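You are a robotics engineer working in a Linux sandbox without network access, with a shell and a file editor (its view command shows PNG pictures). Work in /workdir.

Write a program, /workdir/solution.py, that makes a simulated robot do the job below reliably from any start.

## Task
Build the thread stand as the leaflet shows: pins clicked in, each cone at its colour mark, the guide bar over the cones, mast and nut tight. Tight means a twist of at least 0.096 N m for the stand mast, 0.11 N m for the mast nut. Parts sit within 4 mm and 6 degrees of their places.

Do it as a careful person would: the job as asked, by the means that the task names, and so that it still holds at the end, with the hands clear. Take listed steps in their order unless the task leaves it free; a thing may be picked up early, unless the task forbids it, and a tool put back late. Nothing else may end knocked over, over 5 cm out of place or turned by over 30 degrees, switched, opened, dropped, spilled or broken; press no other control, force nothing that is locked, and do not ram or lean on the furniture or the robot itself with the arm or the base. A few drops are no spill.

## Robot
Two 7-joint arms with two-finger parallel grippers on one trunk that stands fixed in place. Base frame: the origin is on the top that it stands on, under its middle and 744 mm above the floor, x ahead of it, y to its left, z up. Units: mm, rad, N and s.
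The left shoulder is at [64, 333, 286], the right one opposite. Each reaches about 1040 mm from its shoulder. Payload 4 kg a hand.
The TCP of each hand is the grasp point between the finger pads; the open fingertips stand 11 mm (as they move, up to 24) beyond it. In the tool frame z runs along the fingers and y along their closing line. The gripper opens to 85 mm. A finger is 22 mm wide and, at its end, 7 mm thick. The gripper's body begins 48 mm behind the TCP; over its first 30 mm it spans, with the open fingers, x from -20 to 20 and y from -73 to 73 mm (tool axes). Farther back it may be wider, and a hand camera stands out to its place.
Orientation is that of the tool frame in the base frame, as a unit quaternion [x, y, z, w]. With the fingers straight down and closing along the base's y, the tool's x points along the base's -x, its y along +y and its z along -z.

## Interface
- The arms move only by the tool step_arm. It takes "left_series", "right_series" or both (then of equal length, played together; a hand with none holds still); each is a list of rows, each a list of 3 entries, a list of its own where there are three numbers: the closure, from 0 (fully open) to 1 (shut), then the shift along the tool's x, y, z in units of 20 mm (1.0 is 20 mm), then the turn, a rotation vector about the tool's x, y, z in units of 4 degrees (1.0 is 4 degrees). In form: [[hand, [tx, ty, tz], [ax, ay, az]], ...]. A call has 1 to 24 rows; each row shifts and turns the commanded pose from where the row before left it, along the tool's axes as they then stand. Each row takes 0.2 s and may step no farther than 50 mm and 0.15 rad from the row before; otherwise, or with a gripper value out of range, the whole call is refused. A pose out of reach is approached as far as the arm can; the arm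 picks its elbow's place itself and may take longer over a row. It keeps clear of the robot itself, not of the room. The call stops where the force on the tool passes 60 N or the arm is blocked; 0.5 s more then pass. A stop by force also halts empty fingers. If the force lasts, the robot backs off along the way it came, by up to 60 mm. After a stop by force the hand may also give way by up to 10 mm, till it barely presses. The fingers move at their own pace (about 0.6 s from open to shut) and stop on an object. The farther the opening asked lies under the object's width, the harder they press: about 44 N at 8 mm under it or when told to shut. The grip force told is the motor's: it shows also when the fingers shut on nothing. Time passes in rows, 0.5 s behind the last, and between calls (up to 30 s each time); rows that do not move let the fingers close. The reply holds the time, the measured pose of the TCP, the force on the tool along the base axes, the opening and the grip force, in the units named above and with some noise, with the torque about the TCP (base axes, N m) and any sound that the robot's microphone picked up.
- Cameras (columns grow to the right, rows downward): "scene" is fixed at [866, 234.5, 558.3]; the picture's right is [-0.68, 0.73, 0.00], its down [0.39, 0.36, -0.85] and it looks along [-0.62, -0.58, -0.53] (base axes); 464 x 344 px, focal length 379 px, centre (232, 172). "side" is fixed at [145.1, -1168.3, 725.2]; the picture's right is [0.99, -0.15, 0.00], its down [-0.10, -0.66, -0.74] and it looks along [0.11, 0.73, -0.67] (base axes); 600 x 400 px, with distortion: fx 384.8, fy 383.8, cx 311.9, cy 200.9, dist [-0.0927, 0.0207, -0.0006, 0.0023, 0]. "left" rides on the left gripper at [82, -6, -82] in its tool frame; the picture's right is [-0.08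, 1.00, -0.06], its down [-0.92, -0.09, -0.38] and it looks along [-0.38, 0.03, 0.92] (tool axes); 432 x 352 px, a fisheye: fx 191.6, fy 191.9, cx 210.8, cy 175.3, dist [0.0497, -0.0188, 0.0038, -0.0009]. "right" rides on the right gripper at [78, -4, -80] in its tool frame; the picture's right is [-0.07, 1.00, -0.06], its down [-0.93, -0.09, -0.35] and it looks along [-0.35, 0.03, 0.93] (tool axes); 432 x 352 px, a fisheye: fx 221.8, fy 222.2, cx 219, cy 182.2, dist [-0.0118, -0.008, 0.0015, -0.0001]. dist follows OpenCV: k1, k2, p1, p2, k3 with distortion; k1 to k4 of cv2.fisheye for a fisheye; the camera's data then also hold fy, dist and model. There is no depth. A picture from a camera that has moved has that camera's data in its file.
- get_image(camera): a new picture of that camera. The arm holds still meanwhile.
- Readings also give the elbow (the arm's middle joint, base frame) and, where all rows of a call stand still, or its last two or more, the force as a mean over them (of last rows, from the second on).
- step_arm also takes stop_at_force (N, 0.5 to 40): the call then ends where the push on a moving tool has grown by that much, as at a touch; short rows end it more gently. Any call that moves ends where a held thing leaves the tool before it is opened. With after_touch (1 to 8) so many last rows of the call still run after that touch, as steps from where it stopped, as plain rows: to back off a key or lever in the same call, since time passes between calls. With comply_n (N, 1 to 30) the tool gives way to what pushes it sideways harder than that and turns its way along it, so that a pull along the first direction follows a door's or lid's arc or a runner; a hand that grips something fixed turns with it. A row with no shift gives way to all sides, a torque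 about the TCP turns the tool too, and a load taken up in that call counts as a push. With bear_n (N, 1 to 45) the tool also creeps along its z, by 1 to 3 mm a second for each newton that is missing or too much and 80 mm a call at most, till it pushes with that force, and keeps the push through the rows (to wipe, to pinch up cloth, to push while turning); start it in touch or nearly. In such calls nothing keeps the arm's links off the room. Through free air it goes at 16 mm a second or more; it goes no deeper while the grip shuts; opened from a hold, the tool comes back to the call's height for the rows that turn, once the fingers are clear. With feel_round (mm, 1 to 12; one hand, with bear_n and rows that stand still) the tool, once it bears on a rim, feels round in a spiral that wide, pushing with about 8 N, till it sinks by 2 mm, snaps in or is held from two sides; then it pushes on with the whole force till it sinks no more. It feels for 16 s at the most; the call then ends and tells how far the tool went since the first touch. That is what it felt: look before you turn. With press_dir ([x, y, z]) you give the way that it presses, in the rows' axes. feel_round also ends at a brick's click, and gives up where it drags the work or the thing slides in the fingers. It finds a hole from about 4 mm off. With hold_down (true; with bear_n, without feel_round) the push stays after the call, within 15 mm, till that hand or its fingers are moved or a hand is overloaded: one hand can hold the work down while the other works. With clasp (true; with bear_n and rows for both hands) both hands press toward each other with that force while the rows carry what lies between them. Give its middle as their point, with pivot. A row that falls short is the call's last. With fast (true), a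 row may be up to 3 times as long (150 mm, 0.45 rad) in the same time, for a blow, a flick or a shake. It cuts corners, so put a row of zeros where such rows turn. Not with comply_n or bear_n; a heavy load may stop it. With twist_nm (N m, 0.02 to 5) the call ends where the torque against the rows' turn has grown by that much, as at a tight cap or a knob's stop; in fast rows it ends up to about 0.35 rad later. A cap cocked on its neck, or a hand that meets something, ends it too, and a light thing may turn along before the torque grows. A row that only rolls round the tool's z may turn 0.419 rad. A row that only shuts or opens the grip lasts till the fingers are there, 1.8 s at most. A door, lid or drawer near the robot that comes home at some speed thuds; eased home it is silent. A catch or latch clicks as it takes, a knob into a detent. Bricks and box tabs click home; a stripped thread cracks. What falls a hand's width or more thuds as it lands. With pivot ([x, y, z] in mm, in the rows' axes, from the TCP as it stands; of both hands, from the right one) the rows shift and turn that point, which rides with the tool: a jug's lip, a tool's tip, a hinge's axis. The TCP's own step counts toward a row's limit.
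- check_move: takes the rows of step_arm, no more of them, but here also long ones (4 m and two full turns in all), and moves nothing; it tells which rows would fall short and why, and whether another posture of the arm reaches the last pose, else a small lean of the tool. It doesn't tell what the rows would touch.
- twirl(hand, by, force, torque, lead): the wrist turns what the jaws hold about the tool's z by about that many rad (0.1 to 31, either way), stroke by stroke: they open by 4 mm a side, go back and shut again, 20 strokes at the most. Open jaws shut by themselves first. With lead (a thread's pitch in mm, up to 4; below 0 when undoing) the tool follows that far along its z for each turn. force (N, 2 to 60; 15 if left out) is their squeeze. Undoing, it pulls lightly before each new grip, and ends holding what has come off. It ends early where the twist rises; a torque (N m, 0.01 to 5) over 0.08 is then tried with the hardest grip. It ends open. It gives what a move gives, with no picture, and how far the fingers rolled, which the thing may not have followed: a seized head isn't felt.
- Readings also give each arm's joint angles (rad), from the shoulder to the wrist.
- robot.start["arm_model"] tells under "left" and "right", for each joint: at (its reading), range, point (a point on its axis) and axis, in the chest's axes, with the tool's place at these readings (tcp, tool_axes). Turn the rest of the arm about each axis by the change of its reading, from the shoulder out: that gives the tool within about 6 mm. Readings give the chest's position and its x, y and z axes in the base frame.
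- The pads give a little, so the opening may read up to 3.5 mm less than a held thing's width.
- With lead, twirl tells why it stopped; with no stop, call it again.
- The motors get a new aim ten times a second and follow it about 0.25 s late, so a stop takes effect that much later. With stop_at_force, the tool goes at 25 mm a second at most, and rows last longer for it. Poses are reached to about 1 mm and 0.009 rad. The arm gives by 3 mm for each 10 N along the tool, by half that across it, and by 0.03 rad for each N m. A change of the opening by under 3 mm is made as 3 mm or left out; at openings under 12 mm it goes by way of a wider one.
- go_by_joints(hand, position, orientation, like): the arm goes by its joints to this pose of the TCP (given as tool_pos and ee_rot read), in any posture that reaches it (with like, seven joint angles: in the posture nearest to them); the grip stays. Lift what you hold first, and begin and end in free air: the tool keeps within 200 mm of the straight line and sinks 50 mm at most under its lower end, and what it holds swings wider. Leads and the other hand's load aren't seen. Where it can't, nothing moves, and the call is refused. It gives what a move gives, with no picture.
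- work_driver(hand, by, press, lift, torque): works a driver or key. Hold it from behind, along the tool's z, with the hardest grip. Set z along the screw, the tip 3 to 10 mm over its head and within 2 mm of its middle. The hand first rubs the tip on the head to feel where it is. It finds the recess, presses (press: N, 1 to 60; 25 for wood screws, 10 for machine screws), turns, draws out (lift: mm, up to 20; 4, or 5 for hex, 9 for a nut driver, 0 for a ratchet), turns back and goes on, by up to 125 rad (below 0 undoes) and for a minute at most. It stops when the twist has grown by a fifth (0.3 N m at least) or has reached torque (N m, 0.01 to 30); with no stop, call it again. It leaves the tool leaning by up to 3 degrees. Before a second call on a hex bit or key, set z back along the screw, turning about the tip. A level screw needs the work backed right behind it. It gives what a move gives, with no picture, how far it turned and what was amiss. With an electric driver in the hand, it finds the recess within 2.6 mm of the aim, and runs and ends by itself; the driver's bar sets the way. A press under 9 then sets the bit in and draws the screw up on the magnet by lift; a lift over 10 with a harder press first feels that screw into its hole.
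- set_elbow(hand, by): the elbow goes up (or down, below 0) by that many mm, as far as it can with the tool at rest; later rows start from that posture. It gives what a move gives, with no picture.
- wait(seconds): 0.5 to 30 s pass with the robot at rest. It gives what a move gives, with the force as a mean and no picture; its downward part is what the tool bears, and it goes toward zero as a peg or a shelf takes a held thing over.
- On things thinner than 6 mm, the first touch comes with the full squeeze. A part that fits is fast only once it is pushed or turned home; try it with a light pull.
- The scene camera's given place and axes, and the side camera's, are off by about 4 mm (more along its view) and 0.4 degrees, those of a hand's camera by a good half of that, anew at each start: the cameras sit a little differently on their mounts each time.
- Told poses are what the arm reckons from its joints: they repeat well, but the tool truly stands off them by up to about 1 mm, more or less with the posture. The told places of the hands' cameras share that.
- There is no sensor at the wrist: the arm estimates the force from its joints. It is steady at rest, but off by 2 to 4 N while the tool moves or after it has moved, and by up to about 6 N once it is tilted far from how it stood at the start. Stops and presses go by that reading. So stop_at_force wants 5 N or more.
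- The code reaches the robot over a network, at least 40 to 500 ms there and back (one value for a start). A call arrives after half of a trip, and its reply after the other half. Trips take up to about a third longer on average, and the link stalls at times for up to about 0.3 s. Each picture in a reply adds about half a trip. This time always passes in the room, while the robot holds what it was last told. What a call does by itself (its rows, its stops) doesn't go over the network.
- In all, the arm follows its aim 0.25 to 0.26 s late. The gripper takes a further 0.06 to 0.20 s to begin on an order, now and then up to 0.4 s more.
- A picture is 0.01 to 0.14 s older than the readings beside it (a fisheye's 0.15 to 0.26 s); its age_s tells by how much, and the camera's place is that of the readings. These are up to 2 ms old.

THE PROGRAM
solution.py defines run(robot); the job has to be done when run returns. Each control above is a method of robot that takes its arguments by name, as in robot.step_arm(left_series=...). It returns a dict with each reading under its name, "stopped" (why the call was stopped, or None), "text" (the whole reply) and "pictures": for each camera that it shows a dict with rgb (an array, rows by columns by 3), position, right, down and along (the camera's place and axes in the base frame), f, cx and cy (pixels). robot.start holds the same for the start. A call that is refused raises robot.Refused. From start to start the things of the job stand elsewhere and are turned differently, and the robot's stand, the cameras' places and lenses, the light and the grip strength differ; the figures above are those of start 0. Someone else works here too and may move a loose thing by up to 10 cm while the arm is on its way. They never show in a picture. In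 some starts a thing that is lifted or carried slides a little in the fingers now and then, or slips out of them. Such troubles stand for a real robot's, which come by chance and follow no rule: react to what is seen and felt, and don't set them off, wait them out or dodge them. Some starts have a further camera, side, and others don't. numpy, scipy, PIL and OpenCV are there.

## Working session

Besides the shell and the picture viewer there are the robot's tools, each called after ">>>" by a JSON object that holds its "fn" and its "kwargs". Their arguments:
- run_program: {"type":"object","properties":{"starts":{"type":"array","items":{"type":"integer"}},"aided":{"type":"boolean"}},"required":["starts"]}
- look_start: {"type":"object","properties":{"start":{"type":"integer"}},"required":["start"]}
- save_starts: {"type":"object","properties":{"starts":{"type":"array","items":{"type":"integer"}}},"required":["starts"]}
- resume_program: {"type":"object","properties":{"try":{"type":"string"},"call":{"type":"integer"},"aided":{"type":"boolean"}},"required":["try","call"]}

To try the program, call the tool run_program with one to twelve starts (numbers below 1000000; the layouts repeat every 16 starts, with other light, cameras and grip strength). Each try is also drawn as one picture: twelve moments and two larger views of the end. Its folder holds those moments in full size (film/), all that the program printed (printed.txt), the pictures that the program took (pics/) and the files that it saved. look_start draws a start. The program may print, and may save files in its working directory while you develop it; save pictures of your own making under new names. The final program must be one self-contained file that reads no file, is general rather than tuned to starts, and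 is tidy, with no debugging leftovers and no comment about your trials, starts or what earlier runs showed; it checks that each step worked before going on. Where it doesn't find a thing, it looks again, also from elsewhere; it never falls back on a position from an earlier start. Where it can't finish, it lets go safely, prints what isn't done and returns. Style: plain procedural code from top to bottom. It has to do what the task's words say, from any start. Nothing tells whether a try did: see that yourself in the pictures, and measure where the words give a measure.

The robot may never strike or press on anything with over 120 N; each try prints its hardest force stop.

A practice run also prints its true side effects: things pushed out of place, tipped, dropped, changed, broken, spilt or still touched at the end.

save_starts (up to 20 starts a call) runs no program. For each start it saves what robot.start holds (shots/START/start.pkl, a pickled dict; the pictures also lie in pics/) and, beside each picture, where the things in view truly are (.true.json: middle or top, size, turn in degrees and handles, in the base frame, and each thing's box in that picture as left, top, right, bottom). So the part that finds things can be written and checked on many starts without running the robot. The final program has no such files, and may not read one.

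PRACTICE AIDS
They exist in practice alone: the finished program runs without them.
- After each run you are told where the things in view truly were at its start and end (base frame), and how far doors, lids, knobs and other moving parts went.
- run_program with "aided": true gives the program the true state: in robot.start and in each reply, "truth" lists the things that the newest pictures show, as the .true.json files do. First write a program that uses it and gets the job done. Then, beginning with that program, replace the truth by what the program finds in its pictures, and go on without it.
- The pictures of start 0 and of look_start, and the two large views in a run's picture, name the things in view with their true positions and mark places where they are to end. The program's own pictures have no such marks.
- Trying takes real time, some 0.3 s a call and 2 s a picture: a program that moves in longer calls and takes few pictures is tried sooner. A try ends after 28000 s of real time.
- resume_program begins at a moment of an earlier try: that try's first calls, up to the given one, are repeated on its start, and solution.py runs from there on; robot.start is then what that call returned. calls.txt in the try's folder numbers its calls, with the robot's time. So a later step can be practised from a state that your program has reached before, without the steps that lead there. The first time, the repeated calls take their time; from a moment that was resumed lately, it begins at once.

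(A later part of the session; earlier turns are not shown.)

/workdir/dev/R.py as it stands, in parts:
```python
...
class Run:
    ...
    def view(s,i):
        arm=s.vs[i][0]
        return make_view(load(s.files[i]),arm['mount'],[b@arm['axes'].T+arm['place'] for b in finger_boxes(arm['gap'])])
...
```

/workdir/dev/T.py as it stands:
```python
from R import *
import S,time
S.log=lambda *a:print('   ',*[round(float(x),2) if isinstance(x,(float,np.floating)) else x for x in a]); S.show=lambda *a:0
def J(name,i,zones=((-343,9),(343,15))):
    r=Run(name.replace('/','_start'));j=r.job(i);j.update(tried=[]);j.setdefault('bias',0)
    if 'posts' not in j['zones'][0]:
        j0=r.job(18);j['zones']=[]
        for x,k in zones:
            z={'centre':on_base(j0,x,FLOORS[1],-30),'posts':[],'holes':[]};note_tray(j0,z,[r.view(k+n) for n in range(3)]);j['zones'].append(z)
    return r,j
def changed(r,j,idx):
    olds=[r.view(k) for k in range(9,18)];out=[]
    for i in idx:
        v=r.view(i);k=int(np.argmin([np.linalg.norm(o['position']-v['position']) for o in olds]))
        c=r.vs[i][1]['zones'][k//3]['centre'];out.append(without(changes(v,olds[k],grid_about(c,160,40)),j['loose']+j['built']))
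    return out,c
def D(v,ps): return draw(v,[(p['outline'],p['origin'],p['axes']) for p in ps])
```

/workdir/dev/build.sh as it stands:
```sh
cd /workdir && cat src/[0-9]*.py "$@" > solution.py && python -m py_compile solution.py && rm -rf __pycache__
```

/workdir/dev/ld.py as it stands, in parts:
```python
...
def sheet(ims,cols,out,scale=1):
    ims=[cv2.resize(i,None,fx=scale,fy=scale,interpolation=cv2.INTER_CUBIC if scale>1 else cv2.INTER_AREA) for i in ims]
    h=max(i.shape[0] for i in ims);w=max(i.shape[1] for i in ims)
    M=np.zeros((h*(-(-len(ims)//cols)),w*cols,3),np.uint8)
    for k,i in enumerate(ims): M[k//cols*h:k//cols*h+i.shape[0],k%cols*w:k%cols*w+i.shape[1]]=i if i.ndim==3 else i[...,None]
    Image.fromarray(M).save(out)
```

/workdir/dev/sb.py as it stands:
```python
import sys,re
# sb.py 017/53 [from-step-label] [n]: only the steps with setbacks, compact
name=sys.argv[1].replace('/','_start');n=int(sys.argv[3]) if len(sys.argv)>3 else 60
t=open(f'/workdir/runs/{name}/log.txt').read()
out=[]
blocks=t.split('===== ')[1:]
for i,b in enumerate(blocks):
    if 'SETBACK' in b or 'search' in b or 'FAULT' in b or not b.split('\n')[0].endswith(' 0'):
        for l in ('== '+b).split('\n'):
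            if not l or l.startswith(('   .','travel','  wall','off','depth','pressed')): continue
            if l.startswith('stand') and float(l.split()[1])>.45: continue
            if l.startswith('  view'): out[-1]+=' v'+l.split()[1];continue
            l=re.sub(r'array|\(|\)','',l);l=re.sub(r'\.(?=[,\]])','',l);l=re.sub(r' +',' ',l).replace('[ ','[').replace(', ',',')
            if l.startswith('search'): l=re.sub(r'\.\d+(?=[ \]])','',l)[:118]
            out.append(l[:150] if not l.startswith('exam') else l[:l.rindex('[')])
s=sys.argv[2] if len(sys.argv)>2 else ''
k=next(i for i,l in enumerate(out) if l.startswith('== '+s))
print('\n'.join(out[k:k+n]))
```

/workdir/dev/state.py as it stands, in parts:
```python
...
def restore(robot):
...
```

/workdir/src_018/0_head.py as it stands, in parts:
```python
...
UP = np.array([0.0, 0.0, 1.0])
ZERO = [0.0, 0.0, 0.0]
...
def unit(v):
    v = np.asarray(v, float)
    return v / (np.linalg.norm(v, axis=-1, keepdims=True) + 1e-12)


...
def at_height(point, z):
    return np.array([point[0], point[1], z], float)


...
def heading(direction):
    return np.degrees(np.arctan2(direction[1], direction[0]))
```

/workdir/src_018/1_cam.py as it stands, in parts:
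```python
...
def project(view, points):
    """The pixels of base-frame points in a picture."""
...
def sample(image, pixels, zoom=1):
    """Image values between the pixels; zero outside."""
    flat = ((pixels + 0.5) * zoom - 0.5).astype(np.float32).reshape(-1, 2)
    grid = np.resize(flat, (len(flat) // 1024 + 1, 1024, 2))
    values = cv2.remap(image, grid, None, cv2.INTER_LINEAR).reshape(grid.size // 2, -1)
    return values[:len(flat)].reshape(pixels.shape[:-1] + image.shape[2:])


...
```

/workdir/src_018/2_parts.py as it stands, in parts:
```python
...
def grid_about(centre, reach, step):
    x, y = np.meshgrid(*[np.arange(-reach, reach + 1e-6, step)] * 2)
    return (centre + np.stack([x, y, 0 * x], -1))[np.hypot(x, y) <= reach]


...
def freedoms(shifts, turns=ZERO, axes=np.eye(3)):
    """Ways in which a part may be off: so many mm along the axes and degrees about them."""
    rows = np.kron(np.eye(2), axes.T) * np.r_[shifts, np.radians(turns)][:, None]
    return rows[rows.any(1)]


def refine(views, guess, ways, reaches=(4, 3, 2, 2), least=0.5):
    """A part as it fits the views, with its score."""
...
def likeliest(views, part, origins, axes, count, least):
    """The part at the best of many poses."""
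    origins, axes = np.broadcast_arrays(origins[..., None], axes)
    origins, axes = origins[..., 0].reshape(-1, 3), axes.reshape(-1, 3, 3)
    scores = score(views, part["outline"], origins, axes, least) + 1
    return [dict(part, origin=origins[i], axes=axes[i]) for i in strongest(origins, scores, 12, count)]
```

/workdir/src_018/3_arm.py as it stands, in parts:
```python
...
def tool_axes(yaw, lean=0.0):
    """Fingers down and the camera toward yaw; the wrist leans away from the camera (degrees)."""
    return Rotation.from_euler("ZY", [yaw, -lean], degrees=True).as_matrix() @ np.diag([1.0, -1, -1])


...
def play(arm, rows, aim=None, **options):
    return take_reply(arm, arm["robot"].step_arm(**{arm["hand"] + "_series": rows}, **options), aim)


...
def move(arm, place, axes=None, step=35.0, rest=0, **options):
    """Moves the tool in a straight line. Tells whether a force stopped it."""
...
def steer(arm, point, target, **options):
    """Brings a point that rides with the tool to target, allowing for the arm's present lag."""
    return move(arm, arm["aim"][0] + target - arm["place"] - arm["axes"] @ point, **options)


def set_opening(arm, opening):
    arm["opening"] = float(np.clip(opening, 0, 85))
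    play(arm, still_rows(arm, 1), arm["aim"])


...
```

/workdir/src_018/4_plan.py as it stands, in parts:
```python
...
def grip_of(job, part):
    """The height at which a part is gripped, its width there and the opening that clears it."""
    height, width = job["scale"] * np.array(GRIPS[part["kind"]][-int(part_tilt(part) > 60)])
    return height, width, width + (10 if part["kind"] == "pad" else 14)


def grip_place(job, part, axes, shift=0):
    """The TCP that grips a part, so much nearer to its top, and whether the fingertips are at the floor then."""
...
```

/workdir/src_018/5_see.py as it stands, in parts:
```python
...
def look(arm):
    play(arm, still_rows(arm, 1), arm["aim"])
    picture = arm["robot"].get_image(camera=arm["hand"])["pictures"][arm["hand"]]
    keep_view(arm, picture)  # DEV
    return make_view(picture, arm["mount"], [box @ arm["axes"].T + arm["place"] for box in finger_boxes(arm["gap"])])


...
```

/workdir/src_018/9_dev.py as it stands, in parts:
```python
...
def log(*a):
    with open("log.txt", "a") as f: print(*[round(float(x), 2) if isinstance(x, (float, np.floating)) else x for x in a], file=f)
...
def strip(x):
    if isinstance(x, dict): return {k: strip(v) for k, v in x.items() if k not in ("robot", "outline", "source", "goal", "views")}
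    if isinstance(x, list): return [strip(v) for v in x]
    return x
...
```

```bash
cd /workdir && cat > dev/pad.py <<'E'
import sys,re
for s in sys.argv[1:]:
    t=open(f'/workdir/runs/{s.replace("/","_start")}/log.txt').read()
    for b in t.split('===== ')[1:]:
        if not b.startswith('pad') or '\ngap' not in b or (b.split('\n')[0].endswith(' 0') and 'SETBACK' not in b): continue
        L=b[b.index('\ngap'):].split('\n');o=[]
        for l in L:
            m=re.match(r'   \. (\S+) . \[(.*?)\] F .* g (\S+) (\S+) q',l)
            if m: o.append(f"{float(m[2].split(',')[2]):.0f}:{m[3]}/{float(m[4]):.0f}"+('!' if 'left the tool' in l else ''))
            if l.startswith(('SETBACK','off','FAULT')): o.append(l[:5]);break
        print(s[-2:],b.split('\n')[0][4:],L[1][4:],'|',*o[:9])
E
python dev/pad.py 018/62 018/63 018/65 018/66 018/67
```

```text
62 128.0 0 54.1 54.1 17.2 | 54:54.1/17 74:54.1/17 96:49.5/0! SETBA
62 128.0 1 53.1 54.1 14.4 | 54:53.1/14 74:47.9/0! SETBA
62 128.0 2 51.5 54.1 7.7 | 52:48.8/0! SETBA
62 128.0 3 52.1 54.1 8.7 | 54:48.8/0! SETBA
62 128.0 4 51.5 54.1 7.8 | 54:48.8/0! SETBA
62 128.0 5 52.8 54.1 13.6 | 54:47.5/0 SETBA
62 128.0 6 53.1 54.1 15.0 | 48:47.5/0! SETBA
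62 128.0 7 50.5 54.1 6.2 | 55:48.5/0! SETBA
62 128.0 8 53.5 54.1 16.8 | 49:47.5/0! SETBA
62 128.0 9 54.1 54.1 17.1 | 53:47.5/0! SETBA
62 128.0 10 51.5 54.1 8.6 | 53:51.5/9 94:51.5/9 126:51.5/9 147:51.5/9 147:51.5/9 147:51.5/8 128:51.5/9 124:51.5/9 119:51.5/9
63 52.0 0 51.1 51.4 19.0 | 55:51.1/19 75:46.7/0! SETBA
63 52.0 1 45.6 51.4 0.2 | 26:61.6/0 SETBA
63 52.0 2 49.2 51.4 12.1 | 56:45.6/0! SETBA
63 52.0 3 49.6 51.4 15.6 | 56:45.2/0 SETBA
63 52.0 4 47.7 51.4 3.8 | 59:47.7/4 220:47.7/4 220:47.7/4 220:47.7/4 219:47.7/4 144:47.7/4 144:47.7/4 126:47.7/3 121:47.7/4
65 -52.0 0 52.9 52.93 19.5 | 56:52.9/20 76:52.9/19 75:63.6/0 76:48.5/0 FAULT
65 -52.0 1 52.9 52.93 20.1 | 56:52.9/20 237:52.9/20 236:52.9/20 148:52.9/20 147:52.9/19 130:52.9/19 125:52.9/20 120:52.9/20 off [
65 52.0 0 52.9 52.93 19.3 | 56:52.9/20 235:52.9/20 269:48.5/0! SETBA
65 52.0 1 49.6 52.93 7.1 | 47:50.8/2! SETBA
65 52.0 2 48.8 52.93 1.6 | 48:48.8/1 SETBA
65 52.0 3 50.8 52.93 9.2 | 48:47.6/0! SETBA
65 52.0 4 49.1 52.93 3.5 | 48:49.1/4 248:49.1/4 248:48.8/3 149:48.8/4 149:48.8/4 131:48.8/4 126:48.8/3 122:48.8/4 off [
65 -128.0 0 52.9 52.93 19.5 | 54:52.9/20 74:52.9/19 120:52.9/20 146:63.6/0 146:63.6/0 146:48.5/0 FAULT
65 -128.0 1 48.5 52.93 0.3 | 62:48.5/0 SETBA
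65 -128.0 2 52.0 52.93 16.3 | 55:52.0/16 95:52.0/16 146:52.0/16 146:52.0/16 146:52.0/16 127:52.0/16 124:52.0/16 119:52.0/16 off [
66 52.0 0 51.9 52.11 15.6 | 56:51.9/16 236:51.7/15 266:51.7/15 267:46.3/0! SETBA
66 52.0 1 50.8 52.11 8.9 | 48:50.8/10 229:50.4/9 229:50.4/10 145:50.4/9 146:50.4/9 129:50.4/9 123:50.4/9 121:50.4/9 off [
67 -52.0 0 51.2 51.28 32.1 | 54:51.2/32 74:51.2/32 92:51.2/32 118:61.5/0 118:61.5/0 118:46.8/0 FAULT
67 -52.0 1 51.2 51.28 27.6 | 49:51.2/28 89:51.2/28 140:51.2/28 140:51.2/27 140:51.2/27 SETBA
67 -128.0 0 51.2 51.28 31.8 | 55:51.2/31 73:46.0/0! SETBA
67 -128.0 1 50.5 51.28 23.7 | 39:44.0/0! SETBA
67 -128.0 2 47.5 51.28 12.8 | 55:46.5/0! SETBA
67 -128.0 3 48.8 51.28 17.4 | 55:44.0/0! SETBA
67 -128.0 4 48.0 51.28 14.4 | 54:47.2/1! SETBA
67 -128.0 5 48.8 51.28 16.1 | 53:48.8/16 73:44.5/0! SETBA
67 -128.0 6 50.5 51.28 24.2 | 54:50.5/24 75:50.5/25 106:50.5/24 143:61.2/0 143:61.2/0 142:46.0/0 FAULT
67 -128.0 7 48.8 51.28 15.7 | 68:48.8/16 148:48.8/16 142:48.8/16 142:48.8/16 126:48.8/16 121:48.8/16 117:48.8/16 off [
```

```bash
cd /workdir && ls runs | grep -E "^01[5-7]" | tr '\n' ' '; echo; for d in runs/015_* runs/016_* runs/017_*; do [ -f $d/log.txt ] && echo -n "$(basename $d | sed 's/_start/\//'):$(grep -c '^===== pad' $d/log.txt) "; done; echo; python dev/pad.py $(for d in runs/016_* runs/017_*; do [ -f $d/log.txt ] && basename $d | sed 's/_start/\//'; done) | cut -c1-170; grep -n "set_opening(arm, width" src_016/*.py src_017/*.py; grep -n -A32 "^def take" src_016/6_job.py 2>/dev/null | tail -24; ls src_016
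```

```text
015_start19 015_start20 015_start24 015_start25 015_start29 015_start31 016_start32 016_start33 016_start34 016_start35 016_start36 016_start37 016_start38 016_start39 016_start40 016_start41 016_start42 016_start47 017_start48 017_start49 017_start50 017_start51 017_start52 017_start53 017_start54 017_start55 017_start56 017_start57 017_start58 017_start59 
015/19:0 015/20:0 015/24:0 015/25:0 015/29:0 015/31:0 016/32:4 016/33:12 016/34:4 016/35:4 016/36:0 016/37:0 016/38:4 016/39:5 016/40:4 016/41:4 016/42:4 016/47:0 017/48:0 017/49:4 017/50:0 017/51:0 017/52:6 017/53:0 017/54:6 017/55:9 017/56:0 017/57:15 017/58:0 017/59:0 
33 128.0 0 52.9 52.94 21.2 | 57:52.9/21 77:52.9/22 122:52.9/21 149:52.9/21 149:52.9/21 149:52.9/21 131:52.9/21 126:52.9/21 123:52.9/21
39 -52.0 0 51.5 51.58 18.8 | 54:51.5/19 73:51.5/0 SETBA
39 -52.0 1 48.0 51.58 4.5 | 52:48.0/5 232:48.0/5 232:48.0/5 141:48.0/5 142:48.0/5 124:48.0/5 120:48.0/5 115:48.0/5 off [
52 -52.0 0 50.4 50.51 18.3 | 61:50.4/18 222:50.4/18 232:50.4/19 230:61.2/0 230:61.2/0 230:46.0/0 FAULT
52 -52.0 1 50.4 50.51 19.1 | 74:50.4/18 234:50.4/18 226:50.4/18 234:50.4/18 146:50.4/18 147:50.4/18 130:50.4/18 125:50.4/18 121:50.4/18
52 -128.0 0 50.4 50.51 18.3 | 59:50.4/19 79:50.4/19 79:61.2/0 79:46.0/0 FAULT
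52 -128.0 1 50.4 50.51 18.2 | 58:50.4/18 79:50.4/18 144:50.4/18 144:50.4/18 144:50.4/18 127:50.4/18 123:50.4/18 119:50.4/18 off [
54 52.0 0 50.4 50.62 18.0 | 55:50.4/18 216:50.4/17 231:50.4/18 231:45.2/0! SETBA
54 52.0 1 49.2 50.62 12.4 | 47:45.2/0! SETBA
54 52.0 2 48.1 50.62 9.2 | 46:48.1/9 246:48.1/9 248:48.1/9 246:48.1/9 139:48.1/9 139:48.1/10 122:48.1/10 118:48.1/9 114:48.1/9
55 -52.0 0 51.6 51.99 13.0 | 52:51.6/13 72:51.6/13 127:62.4/0 127:62.4/0 127:47.3/0 FAULT
55 -52.0 1 47.5 51.99 0.1 | 42:47.3/0 SETBA
55 -52.0 2 47.5 51.99 1.3 | 44:47.3/0 SETBA
55 -52.0 3 47.5 51.99 0.6 | 42:47.5/0 SETBA
55 -52.0 4 47.5 51.99 1.0 | 43:47.5/0 SETBA
55 -52.0 5 47.5 51.99 0.3 | 43:47.5/0 SETBA
55 -52.0 6 48.0 51.99 0.9 | 43:47.5/0 SETBA
55 -52.0 7 48.0 51.99 1.3 | 44:47.5/0 SETBA
55 -52.0 8 47.5 51.99 0.4 | 44:47.5/0 SETBA
57 -52.0 0 50.0 50.31 24.5 | 51:50.0/24 232:50.0/24 231:60.9/0 231:45.6/0 FAULT
57 -52.0 1 50.0 50.31 25.2 | 51:50.0/24 231:50.0/25 238:50.0/25 231:50.0/25 137:50.0/24 138:50.0/25 121:50.0/25 116:50.0/24 112:50.0/24
57 -128.0 0 50.0 50.31 24.6 | 50:50.0/25 70:50.0/24 113:50.0/24 136:60.5/0 135:60.5/0 135:45.6/0 FAULT
57 -128.0 1 45.6 50.31 0.1 | 60:45.6/0 SETBA
57 -128.0 2 50.0 50.31 24.8 | 52:50.0/25 72:50.0/24 114:50.0/24 137:50.0/25 136:50.0/24 136:50.0/25 120:50.0/25 116:50.0/24 111:50.0/25
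src_016/6_job.py:50:    set_opening(arm, width - (5 if kind == "pad" else 10))
src_017/6_job.py:54:    set_opening(arm, width - (5 if kind == "pad" else 10))
src_017/6_job.py:194:        set_opening(arm, width + 1)
37-    log("hover", kind, seen["score"], seen["origin"] - part["origin"]); show(None, seen)  # DEV
38-    job.update(loose=[other for other in job["loose"] if other is not part], lost=part)
39-    if seen["score"] < 0.2:
40-        raise Setback(f"the {kind} is not where it was")
41-
42-    place, axes = tool_for(in_tool(part, place, plan["axes"]), seen)
43-    check_way(job, move(arm, at_height(place, part_top(part) + 32), axes))
44-    if steer(arm, ZERO, place + 3 * at_floor * UP, stop_at_force=10) and arm["place"][2] > place[2] + 4:
45-        raise Setback(f"the fingers met something above the {kind}")
46-    if at_floor:
47-        steer(arm, ZERO, place - 5 * UP, stop_at_force=5, step=1)
48-        log("floor", arm["place"] - place)  # DEV
49-        move(arm, at_height(arm["aim"][0], arm["place"][2] + tip_reach(width) - tip_reach(opening) + 0.8))
50-    set_opening(arm, width - (5 if kind == "pad" else 10))
51-    log("gap", arm["gap"], width, arm["squeeze"])  # DEV
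52-    if abs(arm["gap"] + 1.5 - width) > 4:
53-        set_opening(arm, opening)
54-        raise Setback(f"the fingers did not close on the {kind}")
55-    held = in_tool(seen, arm["place"], arm["axes"])
56-    job.update(lost=None, held=dict(held, origin=held["origin"] * [1, 0, 1], opening=opening, source=seen,
57-                                    goal=plan["goal"], to_seat=plan["to_seat"], missed=False))
58-    check_way(job, move(arm, place + 30 * UP, step=15))
59-
60-
0_head.py
1_cam.py
2_parts.py
3_arm.py
4_plan.py
5_see.py
6_job.py
9_dev.py
```

```bash
cd /workdir && python dev/sb.py 018/62 "pad 128.0 1" 200 | grep -E "^(==|hover|examined)" | cut -c1-120 | head -32
```

```text
== pad 128.0 1 v48 v49 v50
examined pad 0.7 [276.73 -696.46 1.67] [-0. 0.01 1. ] bottom -14.26 
hover pad 0.69 [-0.05 0.11 0. ]
== pad 128.0 2 v55 v56 v57
examined pad 0.69 [293.17 -692.58 1.72] [-0. 0.01 1. ] bottom -14.39 
hover pad 0.68 [0.09 -0.07 0. ]
== pad 128.0 3 v62 v63 v64
examined pad 0.71 [292.58 -692.91 1.63] [-0. 0.01 1. ] bottom -14.46 
hover pad 0.73 [-0.4 -0.08 0. ]
== pad 128.0 4 v69 v70 v71
examined pad 0.71 [290.45 -690.61 1.6 ] [-0. 0.01 1. ] bottom -14.39 
hover pad 0.7 [0.05 0.15 0. ]
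== pad 128.0 5 v76 v77 v78
examined pad 0.72 [289.65 -690. 1.5 ] [0. 0.01 1. ] bottom -14.63 
hover pad 0.71 [0.28 0.36 0. ]
== pad 128.0 6 v83 v84 v85
examined pad 0.59 [210.25 -623.97 1.86] [0.01 -0. 1. ] bottom -14.13 
hover pad 0.51 [0.21 0.41 0. ]
== pad 128.0 7 v90 v91 v92
examined pad 0.6 [208.49 -622.65 1.82] [-0. -0.01 1. ] bottom -14.17 
hover pad 0.53 [0.14 -0.35 0. ]
== pad 128.0 8 v97 v98 v99
examined pad 0.59 [205.48 -620.17 1.97] [0.01 0.01 1. ] bottom -14.1 
hover pad 0.53 [0.08 0.38 0. ]
== pad 128.0 9 v104 v105 v106
examined pad 0.58 [205.64 -619.49 1.84] [-0. 0. 1] bottom -14.01 
hover pad 0.58 [0.38 -0.01 0. ]
== pad 128.0 10 v111 v112 v113
examined pad 0.64 [205.18 -619.26 1.82] [-0. 0. 1] bottom -14.08 
hover pad 0.46 [0.03 0.39 0. ]
== holder -52.0 0
hover holder 0.78 [-0.69 -0.05 0. ]
```

```bash
cd /workdir/dev && cat > p17.py <<'E'
from T import *
ims=[]
def crops(name,lo,hi):
    r=Run(name)
    t=open(r.dir+'/log.txt').read().split('\n')
    for n,l in enumerate(t):
        if l.startswith('hover pad'):
            i=int(t[n-1].split()[1])
            if not lo<=i<=hi: continue
            p=r.shows[i][-1];v=r.view(i);g=np.arange(-32,32,.25);X,Y=np.meshgrid(g,-g)
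            A=r.vs[i][0]['axes'];y=unit(at_height(A[:,1],0));x=np.cross(y,UP)
            P=p['origin']+8.4*UP+X[...,None]*x+Y[...,None]*y
            im=sample(v['rgb'],project(v,P));m=(np.hypot(X,Y)<22)&(np.hypot(X,Y)>9)
            im=np.clip((im-im[m].mean())/im[m].std()*28+128,0,255).astype(np.uint8)
            gap=next(x for x in t[n:] if x.startswith('gap'))
            cv2.putText(im,f'{i} {gap[4:]}',(2,14),0,.5,(255,0,0),1);ims.append(im)
crops('018_start62',0,200);crops('018_start69',0,200)
sheet(ims,6,'a.png',1)
E
python p17.py
```

```text
(no output)
```

View /workdir/dev/a.png

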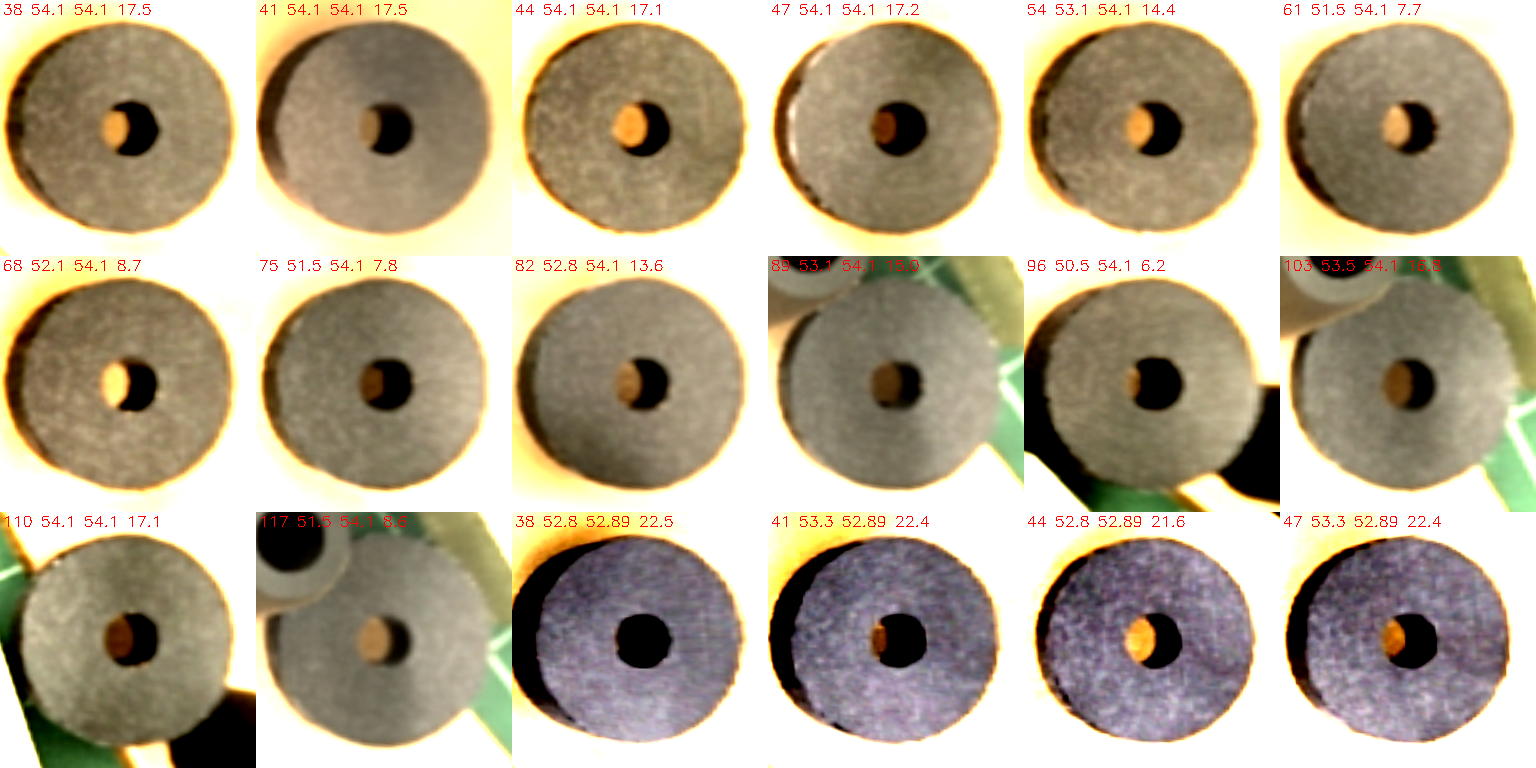

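```bash
cd /workdir && cat dev/resume.py dev/state.py | cut -c1-200; grep -n -B3 -A8 "view 54$" runs/018_start62/log.txt | cut -c1-150; head -3 runs/018_start62/calls.txt | cut -c1-150; grep -n "get_image" runs/018_start62/calls.txt | sed -n '48p;55p' | cut -c1-150
```

```text
from R import *
import base64,zlib,re
# resume.py "run/start:kind seat attempt" ... -> dev/state.py
out={}
for a in sys.argv[1:]:
    name,label=a.split(':');name=name.replace('/','_start');r=Run(name)
    L=open(r.dir+'/log.txt').read().split('\n');heads=[i for i,l in enumerate(L) if l.startswith('=====')]
    k=[j for j,i in enumerate(heads) if L[i].startswith('===== '+label)][0]
    clock=float([l for l in L[:heads[k]] if l.startswith('   .')][-1].split()[1])
    C=[l for l in open(r.dir+'/calls.txt') if re.match(r'\s*\d',l)]
    T=[(abs(float(re.findall(r'\d+\.\d+',l)[0])-clock),int(re.findall(r'\d+',l)[0]),l) for l in C]
    print(name,min(T)[1:]);j=r.jobs[k][2];out[tuple(j['arm']['place'])]=r.jobs[k]
open('/workdir/dev/state.py','w').write('''
import base64,zlib
def restore(robot):
    states=pickle.loads(zlib.decompress(base64.b64decode(%r)))
    kind,seat,j=min(states.values(),key=lambda s:np.linalg.norm(s[2]['arm']['place']-robot.start[s[2]['arm']['hand']+'_tool_pos']))
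    part=lambda p:p and dict(p,outline=new_part(p['kind'],j['scale'],0,0)['outline'] if p.get('kind','base')!='base' else base_outline(j['scale']))
    for k in('loose','built'): j[k]=[part(p) for p in j[k]]
    for k in('base','held'): j[k]=part(j[k])
    j['arm']['robot']=robot; keep_job(j,kind,seat); log('=====',kind,seat,'resumed')
    return j,kind,seat
'''%base64.b64encode(zlib.compress(pickle.dumps(out))))

import base64,zlib
def restore(robot):
    states=pickle.loads(zlib.decompress(base64.b64decode(b'eJzNXHlcTOv/nxbCLcWXhCgu7dyU69rPQ4hKypYlmWmdRppqZlpsFSquIowbN1RclLVs2eocW2UryRrSpiwRQlniN3OeczKdmTOL+/pdzh+dO+f9fJ7zfN7P8/k8y3lfUZqbNs1i4NdSo
    kind,seat,j=min(states.values(),key=lambda s:np.linalg.norm(s[2]['arm']['place']-robot.start[s[2]['arm']['hand']+'_tool_pos']))
    part=lambda p:p and dict(p,outline=new_part(p['kind'],j['scale'],0,0)['outline'] if p.get('kind','base')!='base' else base_outline(j['scale']))
    for k in('loose','built'): j[k]=[part(p) for p in j[k]]
    for k in('base','held'): j[k]=part(j[k])
    j['arm']['robot']=robot; keep_job(j,kind,seat); log('=====',kind,seat,'resumed')
    return j,kind,seat
632-   . 677.7 r [276.9, -697.2, 70.7] F [0.0, -0.7, 1.9] g 64.4 0.0 q [-1.   0.7  0.   1.7  0.   0.9  0.1]
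633-   . 678.4 r [277.1, -697.7, 50.2] F [-0.1, -0.2, 0.8] g 64.4 0.0 q [-1.   0.7  0.   1.8  0.   0.8  0.1]
634-   . 679.2 r [277.0, -697.6, 50.2] F [-0.1, -0.1, 0.7] g 64.4 0.0 q [-1.   0.7  0.   1.8  0.   0.8  0.1]
635:  view 54
636-hover pad 0.69 [-0.05  0.11  0.  ]
637-   . 680.2 r [277.0, -697.3, 42.8] F [0.0, 1.0, 1.8] g 64.4 0.0 q [-1.   0.7  0.   1.8  0.   0.8  0.1]
638-   . 681.4 r [277.7, -696.9, 26.7] F [0.0, -0.1, 1.6] g 64.4 0.0 q [-1.   0.8  0.   1.8  0.   0.7  0.1]
639-   . 683.6 r [277.8, -698.5, 20.9] F [-1.3, 0.1, 4.6] g 64.7 0.1 q [-1.   0.8  0.   1.8  0.   0.7  0.1]
640-floor [ 0.36 -1.15 -3.13]
641-   . 684.3 r [277.4, -698.2, 23.8] F [-1.3, 0.0, 1.8] g 64.4 0.0 q [-1.   0.8  0.   1.8  0.   0.7  0.1]
642-   . 685.3 r [277.5, -698.4, 24.1] F [-1.4, 0.1, 1.8] g 53.1 14.4 q [-1.   0.8  0.   1.8  0.   0.7  0.1]
643-gap 53.1 54.1 14.4
1 6.2 s go_by_joints
2 7.0 s step_arm
3 7.1 s get_image
399:399 620.4 s get_image
442:442 679.3 s get_image
```

```bash
cd /workdir/dev && cat > resume2.py <<'E'
from R import *
import base64,zlib,re
# resume2.py run/start:view ... -> dev/state.py (job as at that view); prints the call number
out={}
for a in sys.argv[1:]:
    name,i=a.split(':');r=Run(name.replace('/','_start'));arm,j=r.vs[int(i)]
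    print(name,[l for l in open(r.dir+'/calls.txt') if 'get_image' in l][int(i)].strip());out[a]=('x',0,dict(j,arm=arm))
s=open('state.py').read()
open('state.py','w').write(re.sub(r"b64decode\(b'.*?'\)",lambda m:"b64decode(%r)"%base64.b64encode(zlib.compress(pickle.dumps(out))),s))
E
python resume2.py 018/62:54; cat > e4.py <<'E'

def run(robot):
    job,_,_=restore(robot);arm=job['arm'];pad=[p for p in job['loose'] if p['kind']=='pad'][0]
    _,width,opening=grip_of(job,pad);y0=heading(arm['axes'][:,0])
    for dy,sq in [(d,5) for d in range(0,106,15)]+[(d,2) for d in range(90,-1,-15)]+[(d,10) for d in range(0,91,30)]:
        axes=tool_axes(y0+dy,-8);place=grip_place(job,pad,axes)[0]
        move(arm,at_height(place,50),axes)
        v=[look(arm)];pad=refine(v,likeliest(v,pad,grid_about(pad['origin'],40,2),np.eye(3),1,.3)[0],freedoms([3,3,0]),(4,3,2),.3)
        place=grip_place(job,pad,axes)[0]
        move(arm,at_height(place,42),axes);steer(arm,ZERO,place+3*UP,stop_at_force=10);steer(arm,ZERO,at_height(place,23.8))
        set_opening(arm,width-sq);o=[(arm['gap'],arm['squeeze'])]
        for k in range(3):
            move(arm,at_height(place,34+k*2),step=15,rest=3);o.append((arm['gap'],arm['squeeze']))
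            if k==0: look(arm)
        print(dy,sq,round(pad['score'],2),pad['origin'].round(1),o)
        move(arm,at_height(place,24),stop_at_force=6) if arm['squeeze']>2 else 0
        set_opening(arm,opening);move(arm,at_height(place,50))
E
cd .. && sh dev/build.sh dev/state.py dev/e4.py
```

```text
018/62 442 679.3 s get_image
```

>>> {"fn": "resume_program", "kwargs": {"try": "018_start62", "call": 442}}

```text
start 62: the program crashed; ended at 679 s after 0 calls; force stops 0; side effects: none; picture: runs/019_start62/film.png
truly, at the start (base frame, mm): thread stand base middle [208.0, -412.0, 12.0], turned 78.0 degrees; felt pad middle [223.0, -781.0, 6.0], turned -93.0 degrees; cone holder middle [157.0, -822.0, 23.0], turned 169.0 degrees; blue thread cone middle [281.0, -152.0, 52.0], turned 132.0 degrees; felt pad middle [228.0, -692.0, 6.0], turned -93.0 degrees; cone holder middle [152.0, -752.0, 23.0], turned -48.0 degrees; white thread cone middle [277.0, -62.0, 52.0], turned -60.0 degrees; felt pad middle [309.0, -786.0, 6.0], turned -93.0 degrees; cone holder middle [131.0, -683.0, 23.0], turned 142.0 degrees; red thread cone middle [352.0, -91.0, 52.0], turned -132.0 degrees; felt pad middle [314.0, -696.0, 6.0], turned -93.0 degrees; cone holder middle [165.0, -633.0, 23.0], turned 102.0 degrees; yellow thread cone middle [366.0, -156.0, 52.0], turned -63.0 degrees; thread guide bar middle [291.0, 16.0, 14.0], turned 170.0 degrees; spool pin middle [79.0, -825.0, 49.0], turned 175.0 degrees; spool pin middle [82.0, -761.0, 49.0], turned -43.0 degrees
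truly, at the end (base frame, mm): thread stand base middle [208.0, -412.0, 12.0], turned 78.0 degrees; felt pad middle [277.0, -697.0, 6.0], turned -61.0 degrees; cone holder middle [156.0, -822.0, 23.0], turned 169.0 degrees; blue thread cone middle [281.0, -152.0, 52.0], turned 132.0 degrees; felt pad middle [182.0, -538.0, 20.0], turned -100.0 degrees; cone holder middle [152.0, -752.0, 23.0], turned -48.0 degrees; white thread cone middle [277.0, -62.0, 52.0], turned -60.0 degrees; felt pad middle [219.0, -361.0, 20.0], turned -20.0 degrees; cone holder middle [131.0, -683.0, 23.0], turned 142.0 degrees; red thread cone middle [352.0, -91.0, 52.0], turned -132.0 degrees; felt pad middle [198.0, -463.0, 20.0], turned -99.0 degrees; cone holder middle [165.0, -633.0, 23.0], turned 102.0 degrees; yellow thread cone middle [366.0, -156.0, 52.0], turned -63.0 degrees; thread guide bar middle [291.0, 16.0, 14.0], turned 170.0 degrees; spool pin middle [198.0, -463.0, 47.0], turned -154.0 degrees; spool pin middle [219.0, -361.0, 47.0], turned 80.0 degrees
Traceback (most recent call last):
  File "solution.py", line 1716, in run
    job,_,_=restore(robot);arm=job['arm'];pad=[p for p in job['loose'] if p['kind']=='pad'][0]
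            ~~~~~~~^^^^^^^
  File "solution.py", line 1712, in restore
    j['arm']['robot']=robot; keep_job(j,kind,seat); log('=====',kind,seat,'resumed')
                             ~~~~~~~~^^^^^^^^^^^^^
  File "solution.py", line 1674, in keep_job
    log("  wall", round(__import__("os").path.getmtime("log.txt")) % 100000, "MB", __import__("resource").getrusage(0).ru_maxrss // 1024)
                        ~~~~~~~~~~~~~~~~~~~~~~~~~~~~~~^^^^^^^^^^^
FileNotFoundError: [Errno 2] No such file or directory: 'log.txt'
```

```bash
cd /workdir && sed -i "s/keep_job(j,kind,seat); log('=====',kind,seat,'resumed')/log('=====',kind,seat,'resumed'); keep_job(j,kind,seat)/" dev/state.py dev/resume.py && sed -i "s/print(dy,sq,/print(round(y0+dy),sq,/" dev/e4.py && sh dev/build.sh dev/state.py dev/e4.py
```

```text
(no output)
```

>>> {"fn": "resume_program", "kwargs": {"try": "018_start62", "call": 442}}

```text
start 62: the program ran to its end; ended at 927 s after 267 calls; force stops 0; side effects: none; picture: runs/020_start62/film.png
truly, at the start (base frame, mm): thread stand base middle [208.0, -412.0, 12.0], turned 78.0 degrees; felt pad middle [223.0, -781.0, 6.0], turned -93.0 degrees; cone holder middle [157.0, -822.0, 23.0], turned 169.0 degrees; blue thread cone middle [281.0, -152.0, 52.0], turned 132.0 degrees; felt pad middle [228.0, -692.0, 6.0], turned -93.0 degrees; cone holder middle [152.0, -752.0, 23.0], turned -48.0 degrees; white thread cone middle [277.0, -62.0, 52.0], turned -60.0 degrees; felt pad middle [309.0, -786.0, 6.0], turned -93.0 degrees; cone holder middle [131.0, -683.0, 23.0], turned 142.0 degrees; red thread cone middle [352.0, -91.0, 52.0], turned -132.0 degrees; felt pad middle [314.0, -696.0, 6.0], turned -93.0 degrees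; cone holder middle [165.0, -633.0, 23.0], turned 102.0 degrees; yellow thread cone middle [366.0, -156.0, 52.0], turned -63.0 degrees; thread guide bar middle [291.0, 16.0, 14.0], turned 170.0 degrees; spool pin middle [79.0, -825.0, 49.0], turned 175.0 degrees; spool pin middle [82.0, -761.0, 49.0], turned -43.0 degrees
truly, at the end (base frame, mm): thread stand base middle [208.0, -412.0, 12.0], turned 78.0 degrees; felt pad middle [284.0, -700.0, 10.0], turned 143.0 degrees; cone holder middle [156.0, -822.0, 23.0], turned 169.0 degrees; blue thread cone middle [281.0, -152.0, 52.0], turned 132.0 degrees; felt pad middle [182.0, -538.0, 20.0], turned -100.0 degrees; cone holder middle [152.0, -752.0, 23.0], turned -48.0 degrees; white thread cone middle [277.0, -62.0, 52.0], turned -60.0 degrees; felt pad middle [219.0, -361.0, 20.0], turned -20.0 degrees; cone holder middle [131.0, -683.0, 23.0], turned 142.0 degrees; red thread cone middle [352.0, -91.0, 52.0], turned -132.0 degrees; felt pad middle [198.0, -463.0, 20.0], turned -99.0 degrees; cone holder middle [165.0, -633.0, 23.0], turned 102.0 degrees; yellow thread cone middle [366.0, -156.0, 52.0], turned -63.0 degrees; thread guide bar middle [291.0, 16.0, 14.0], turned 170.0 degrees; spool pin middle [198.0, -463.0, 47.0], turned -154.0 degrees; spool pin middle [219.0, -361.0, 47.0], turned 80.0 degrees
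-52 5 0.69 [ 276.5 -696.5    1.7] [(53.1, 14.1), (53.1, 14.4), (47.9, 0.0), (47.9, 0.0)]
-37 5 0.68 [ 282.2 -690.3    1.7] [(50.2, 2.4), (50.2, 2.4), (50.2, 2.1), (50.2, 2.1)]
-22 5 0.66 [ 281.3 -689.9    1.7] [(52.1, 10.8), (47.9, 0.0), (47.9, 0.1), (47.9, 0.1)]
-7 5 0.6 [ 280.7 -689.4    1.7] [(52.5, 11.5), (47.9, 0.1), (47.9, 0.1), (47.9, 0.0)]
8 5 0.69 [ 280.7 -689.5    1.7] [(50.2, 2.5), (48.8, 0.1), (48.8, 0.0), (48.8, 0.1)]
23 5 0.67 [ 280.5 -689.6    1.7] [(52.8, 13.6), (47.9, 0.7), (47.9, 0.4), (47.9, 0.6)]
38 5 0.67 [ 281.1 -688.7    1.7] [(53.5, 14.2), (48.5, 0.7), (48.5, 0.3), (48.5, 0.3)]
53 5 0.68 [ 281.3 -688.5    1.7] [(50.2, 1.4), (49.2, 0.0), (49.2, 0.1), (49.2, 0.1)]
38 2 0.73 [ 280.9 -688.7    1.7] [(53.5, 2.8), (52.5, 0.2), (52.5, 0.0), (52.5, 0.2)]
23 2 0.67 [ 280.7 -688.8    1.7] [(54.1, 3.8), (52.5, 0.1), (52.5, 0.0), (52.5, 0.1)]
8 2 0.69 [ 280.5 -688.6    1.7] [(52.5, 0.0), (52.5, 0.1), (52.5, 0.1), (52.5, 0.1)]
-7 2 0.68 [ 280.7 -688.1    1.7] [(52.5, 1.4), (52.5, 0.2), (52.5, 0.1), (52.5, 0.0)]
-22 2 0.7 [ 280.3 -687.9    1.7] [(53.5, 3.8), (52.5, 0.2), (52.5, 0.0), (52.5, 0.0)]
-37 2 0.68 [ 280.7 -687.7    1.7] [(52.5, 0.0), (52.5, 0.1), (52.5, 0.0), (52.5, 0.1)]
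-52 2 0.66 [ 280.8 -687.5    1.7] [(52.5, 0.7), (52.5, 0.0), (52.5, 0.0), (52.5, 0.1)]
-52 10 0.69 [ 280.  -687.2    1.7] [(47.9, 15.3), (43.2, 3.0), (42.9, 1.3), (42.2, 0.0)]
-22 10 0.66 [ 279.1 -686.6    1.7] [(48.8, 15.7), (43.9, 1.0), (43.9, 0.4), (43.9, 0.0)]
8 10 0.69 [ 278.1 -686.6    1.7] [(48.5, 17.6), (44.9, 0.1), (44.9, 0.0), (44.9, 0.1)]
38 10 0.7 [ 276.1 -688.8    1.7] [(44.6, 0.0), (44.6, 0.0), (44.6, 0.1), (44.6, 0.0)]
```

```bash
cd /workdir/dev && cat > p18.py <<'E'
from T import *
r=Run('020_start62');ims=[]
for i in list(range(0,16))+list(range(30,38)):
    im=r.view(i)['rgb'].astype(np.uint8)[130:330,100:330].copy();cv2.putText(im,str(i),(2,14),0,.5,(255,0,0),1);ims.append(im)
sheet(ims,8,'a.png',1)
E
python p18.py
```

```text
(no output)
```

View /workdir/dev/a.png

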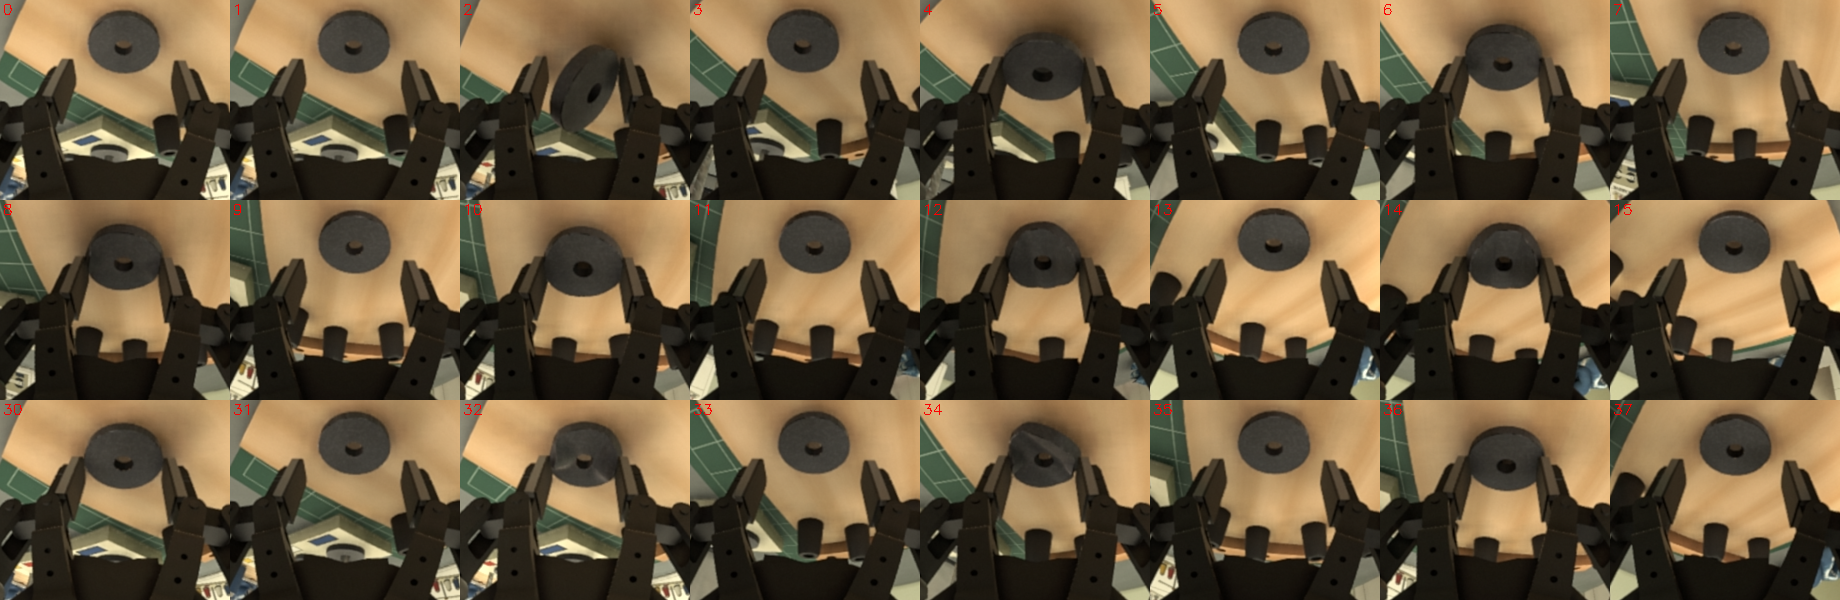

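```bash
cd /workdir/dev && cat > e4.py <<'E'

def run(robot):
    job,_,_=restore(robot);arm=job['arm'];P=[[p for p in job['loose'] if p['kind']=='pad'][0]]
    _,width,opening=grip_of(job,P[0])
    def rd(): return f"{arm['gap']}/{arm['squeeze']:.0f}"
    def down(yaw,lean,see=True):
        axes=tool_axes(yaw,lean);pad=P[0];place=grip_place(job,pad,axes)[0]
        if see:
            move(arm,at_height(place,50),axes)
            v=[look(arm)];P[0]=pad=refine(v,likeliest(v,pad,grid_about(pad['origin'],50,2),np.eye(3),1,.3)[0],freedoms([3,3,0]),(4,3,2),.3)
        place=grip_place(job,pad,axes)[0]
        move(arm,place+6*UP,axes);steer(arm,ZERO,place)
        return place
    def trial(place,sq):
        set_opening(arm,width-sq);o=[rd()]
        move(arm,place+7*UP,step=15,rest=2);o.append(rd())
        if arm['squeeze']>1:
            c=1-arm['opening']/85
            play(arm,[[c,[0,s,0],[0,0,0]] for s in (1,-1,-1,1,0,1,-1,0,0,0,0,0,0,0,0)],arm['aim']);o.append(rd())
        move(arm,place+.5*UP) if arm['squeeze']>1 else 0
        set_opening(arm,opening);return o
    def align(yaw,lean):
        place=down(yaw,lean);o=[]
        for k in range(4):
            set_opening(arm,width-7);o.append(rd());g=arm['gap'];set_opening(arm,width+4)
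            if g<width-4: break
        return place,o
    y=-38.5
    for lean,sq in ((0,6),(0,8),(-8,6),(-8,8),(-24,6),(-24,8)):
        place,o=align(y,lean);print('flat',y,lean,sq,*o,'->',*trial(place,sq))
    for d in (22.5,19.5,25.5,16.5,-22.5):
        place,o=align(y,-8);place=down(y+d,-8,False);print('corner',d,*o,'->',*trial(place,5))
    for y,lean,sq in ((-25,0,6),(-10,0,7),(8,-8,6),(-5,-8,7),(-25,-16,6),(-42,-16,7),(-55,-24,6),(-70,-24,7),(-50,0,5.5),(-30,-8,5.5)):
        place,o=align(y,lean);print('flat',y,lean,sq,*o,'->',*trial(place,sq))
    move(arm,arm['place']+40*UP)
E
cd .. && sh dev/build.sh dev/state.py dev/e4.py
```

```text
(no output)
```

>>> {"fn": "resume_program", "kwargs": {"try": "018_start62", "call": 442}}

```text
start 62: the program ran to its end; ended at 1010 s after 297 calls; force stops 0; side effects: none; picture: runs/021_start62/film.png
truly, at the start (base frame, mm): thread stand base middle [208.0, -412.0, 12.0], turned 78.0 degrees; felt pad middle [223.0, -781.0, 6.0], turned -93.0 degrees; cone holder middle [157.0, -822.0, 23.0], turned 169.0 degrees; blue thread cone middle [281.0, -152.0, 52.0], turned 132.0 degrees; felt pad middle [228.0, -692.0, 6.0], turned -93.0 degrees; cone holder middle [152.0, -752.0, 23.0], turned -48.0 degrees; white thread cone middle [277.0, -62.0, 52.0], turned -60.0 degrees; felt pad middle [309.0, -786.0, 6.0], turned -93.0 degrees; cone holder middle [131.0, -683.0, 23.0], turned 142.0 degrees; red thread cone middle [352.0, -91.0, 52.0], turned -132.0 degrees; felt pad middle [314.0, -696.0, 6.0], turned -93.0 degrees; cone holder middle [165.0, -633.0, 23.0], turned 102.0 degrees; yellow thread cone middle [366.0, -156.0, 52.0], turned -63.0 degrees; thread guide bar middle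 [291.0, 16.0, 14.0], turned 170.0 degrees; spool pin middle [79.0, -825.0, 49.0], turned 175.0 degrees; spool pin middle [82.0, -761.0, 49.0], turned -43.0 degrees
truly, at the end (base frame, mm): thread stand base middle [208.0, -412.0, 12.0], turned 78.0 degrees; felt pad middle [294.0, -730.0, 6.0], turned -81.0 degrees; cone holder middle [154.0, -826.0, 23.0], turned 167.0 degrees; blue thread cone middle [281.0, -152.0, 52.0], turned 132.0 degrees; felt pad middle [182.0, -538.0, 20.0], turned -100.0 degrees; cone holder middle [152.0, -756.0, 23.0], turned -50.0 degrees; white thread cone middle [277.0, -62.0, 52.0], turned -60.0 degrees; felt pad middle [219.0, -361.0, 20.0], turned -20.0 degrees; cone holder middle [134.0, -686.0, 23.0], turned 139.0 degrees; red thread cone middle [352.0, -91.0, 52.0], turned -132.0 degrees; felt pad middle [198.0, -463.0, 20.0], turned -99.0 degrees; cone holder middle [170.0, -638.0, 23.0], turned 99.0 degrees; yellow thread cone middle [366.0, -156.0, 52.0], turned -63.0 degrees; thread guide bar middle [291.0, 16.0, 14.0], turned 170.0 degrees; spool pin middle [198.0, -463.0, 47.0], turned -154.0 degrees; spool pin middle [219.0, -361.0, 47.0], turned 80.0 degrees
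flat -38.5 0 6 49.5/9 -> 49.5/6 49.5/6 49.5/6
flat -38.5 0 8 49.5/8 -> 49.5/14 49.5/15 49.5/14
flat -38.5 -8 6 49.5/9 -> 49.5/6 49.5/6 49.5/5
flat -38.5 -8 8 50.2/9 49.5/9 -> 49.5/14 49.5/15 49.5/14
flat -38.5 -24 6 50.2/8 50.2/9 50.2/9 50.2/9 -> 50.2/6 50.2/6 50.2/5
flat -38.5 -24 8 50.2/8 50.2/9 50.2/9 50.2/9 -> 50.2/15 50.2/15 50.2/15
corner 22.5 50.2/9 49.5/9 -> 54.1/17 54.1/17 54.1/17
corner 19.5 49.5/9 -> 54.1/18 54.1/17 49.5/1
corner 25.5 47.5/0 -> 50.2/1 49.5/0
corner 16.5 50.8/17 46.9/0 -> 52.1/11 47.9/1
corner -22.5 51.5/18 46.9/0 -> 50.2/3 48.8/0
flat -25 0 6 52.5/17 52.5/17 52.5/17 52.5/16 -> 50.8/12 49.2/2 48.5/0
flat -10 0 7 52.1/18 50.2/8 47.2/0 -> 47.2/0 47.5/0
flat 8 -8 6 51.2/14 46.9/1 -> 47.9/0 48.5/1
flat -5 -8 7 50.5/14 49.2/7 -> 48.5/5 47.5/4 46.9/1
flat -25 -16 6 50.8/14 47.2/0 -> 47.9/0 48.5/1
flat -42 -16 7 50.5/13 49.2/6 -> 47.9/4 47.5/4 47.2/3
flat -55 -24 6 51.2/14 50.8/15 50.5/11 49.2/8 -> 49.2/3 48.8/3 47.9/0
flat -70 -24 7 51.5/16 49.5/8 -> 47.2/0 47.2/1
flat -50 0 5.5 51.5/17 51.5/17 51.5/16 51.5/17 -> 51.5/17 51.5/12 51.5/12
flat -30 -8 5.5 50.8/14 47.5/0 -> 48.5/0 48.8/0
```

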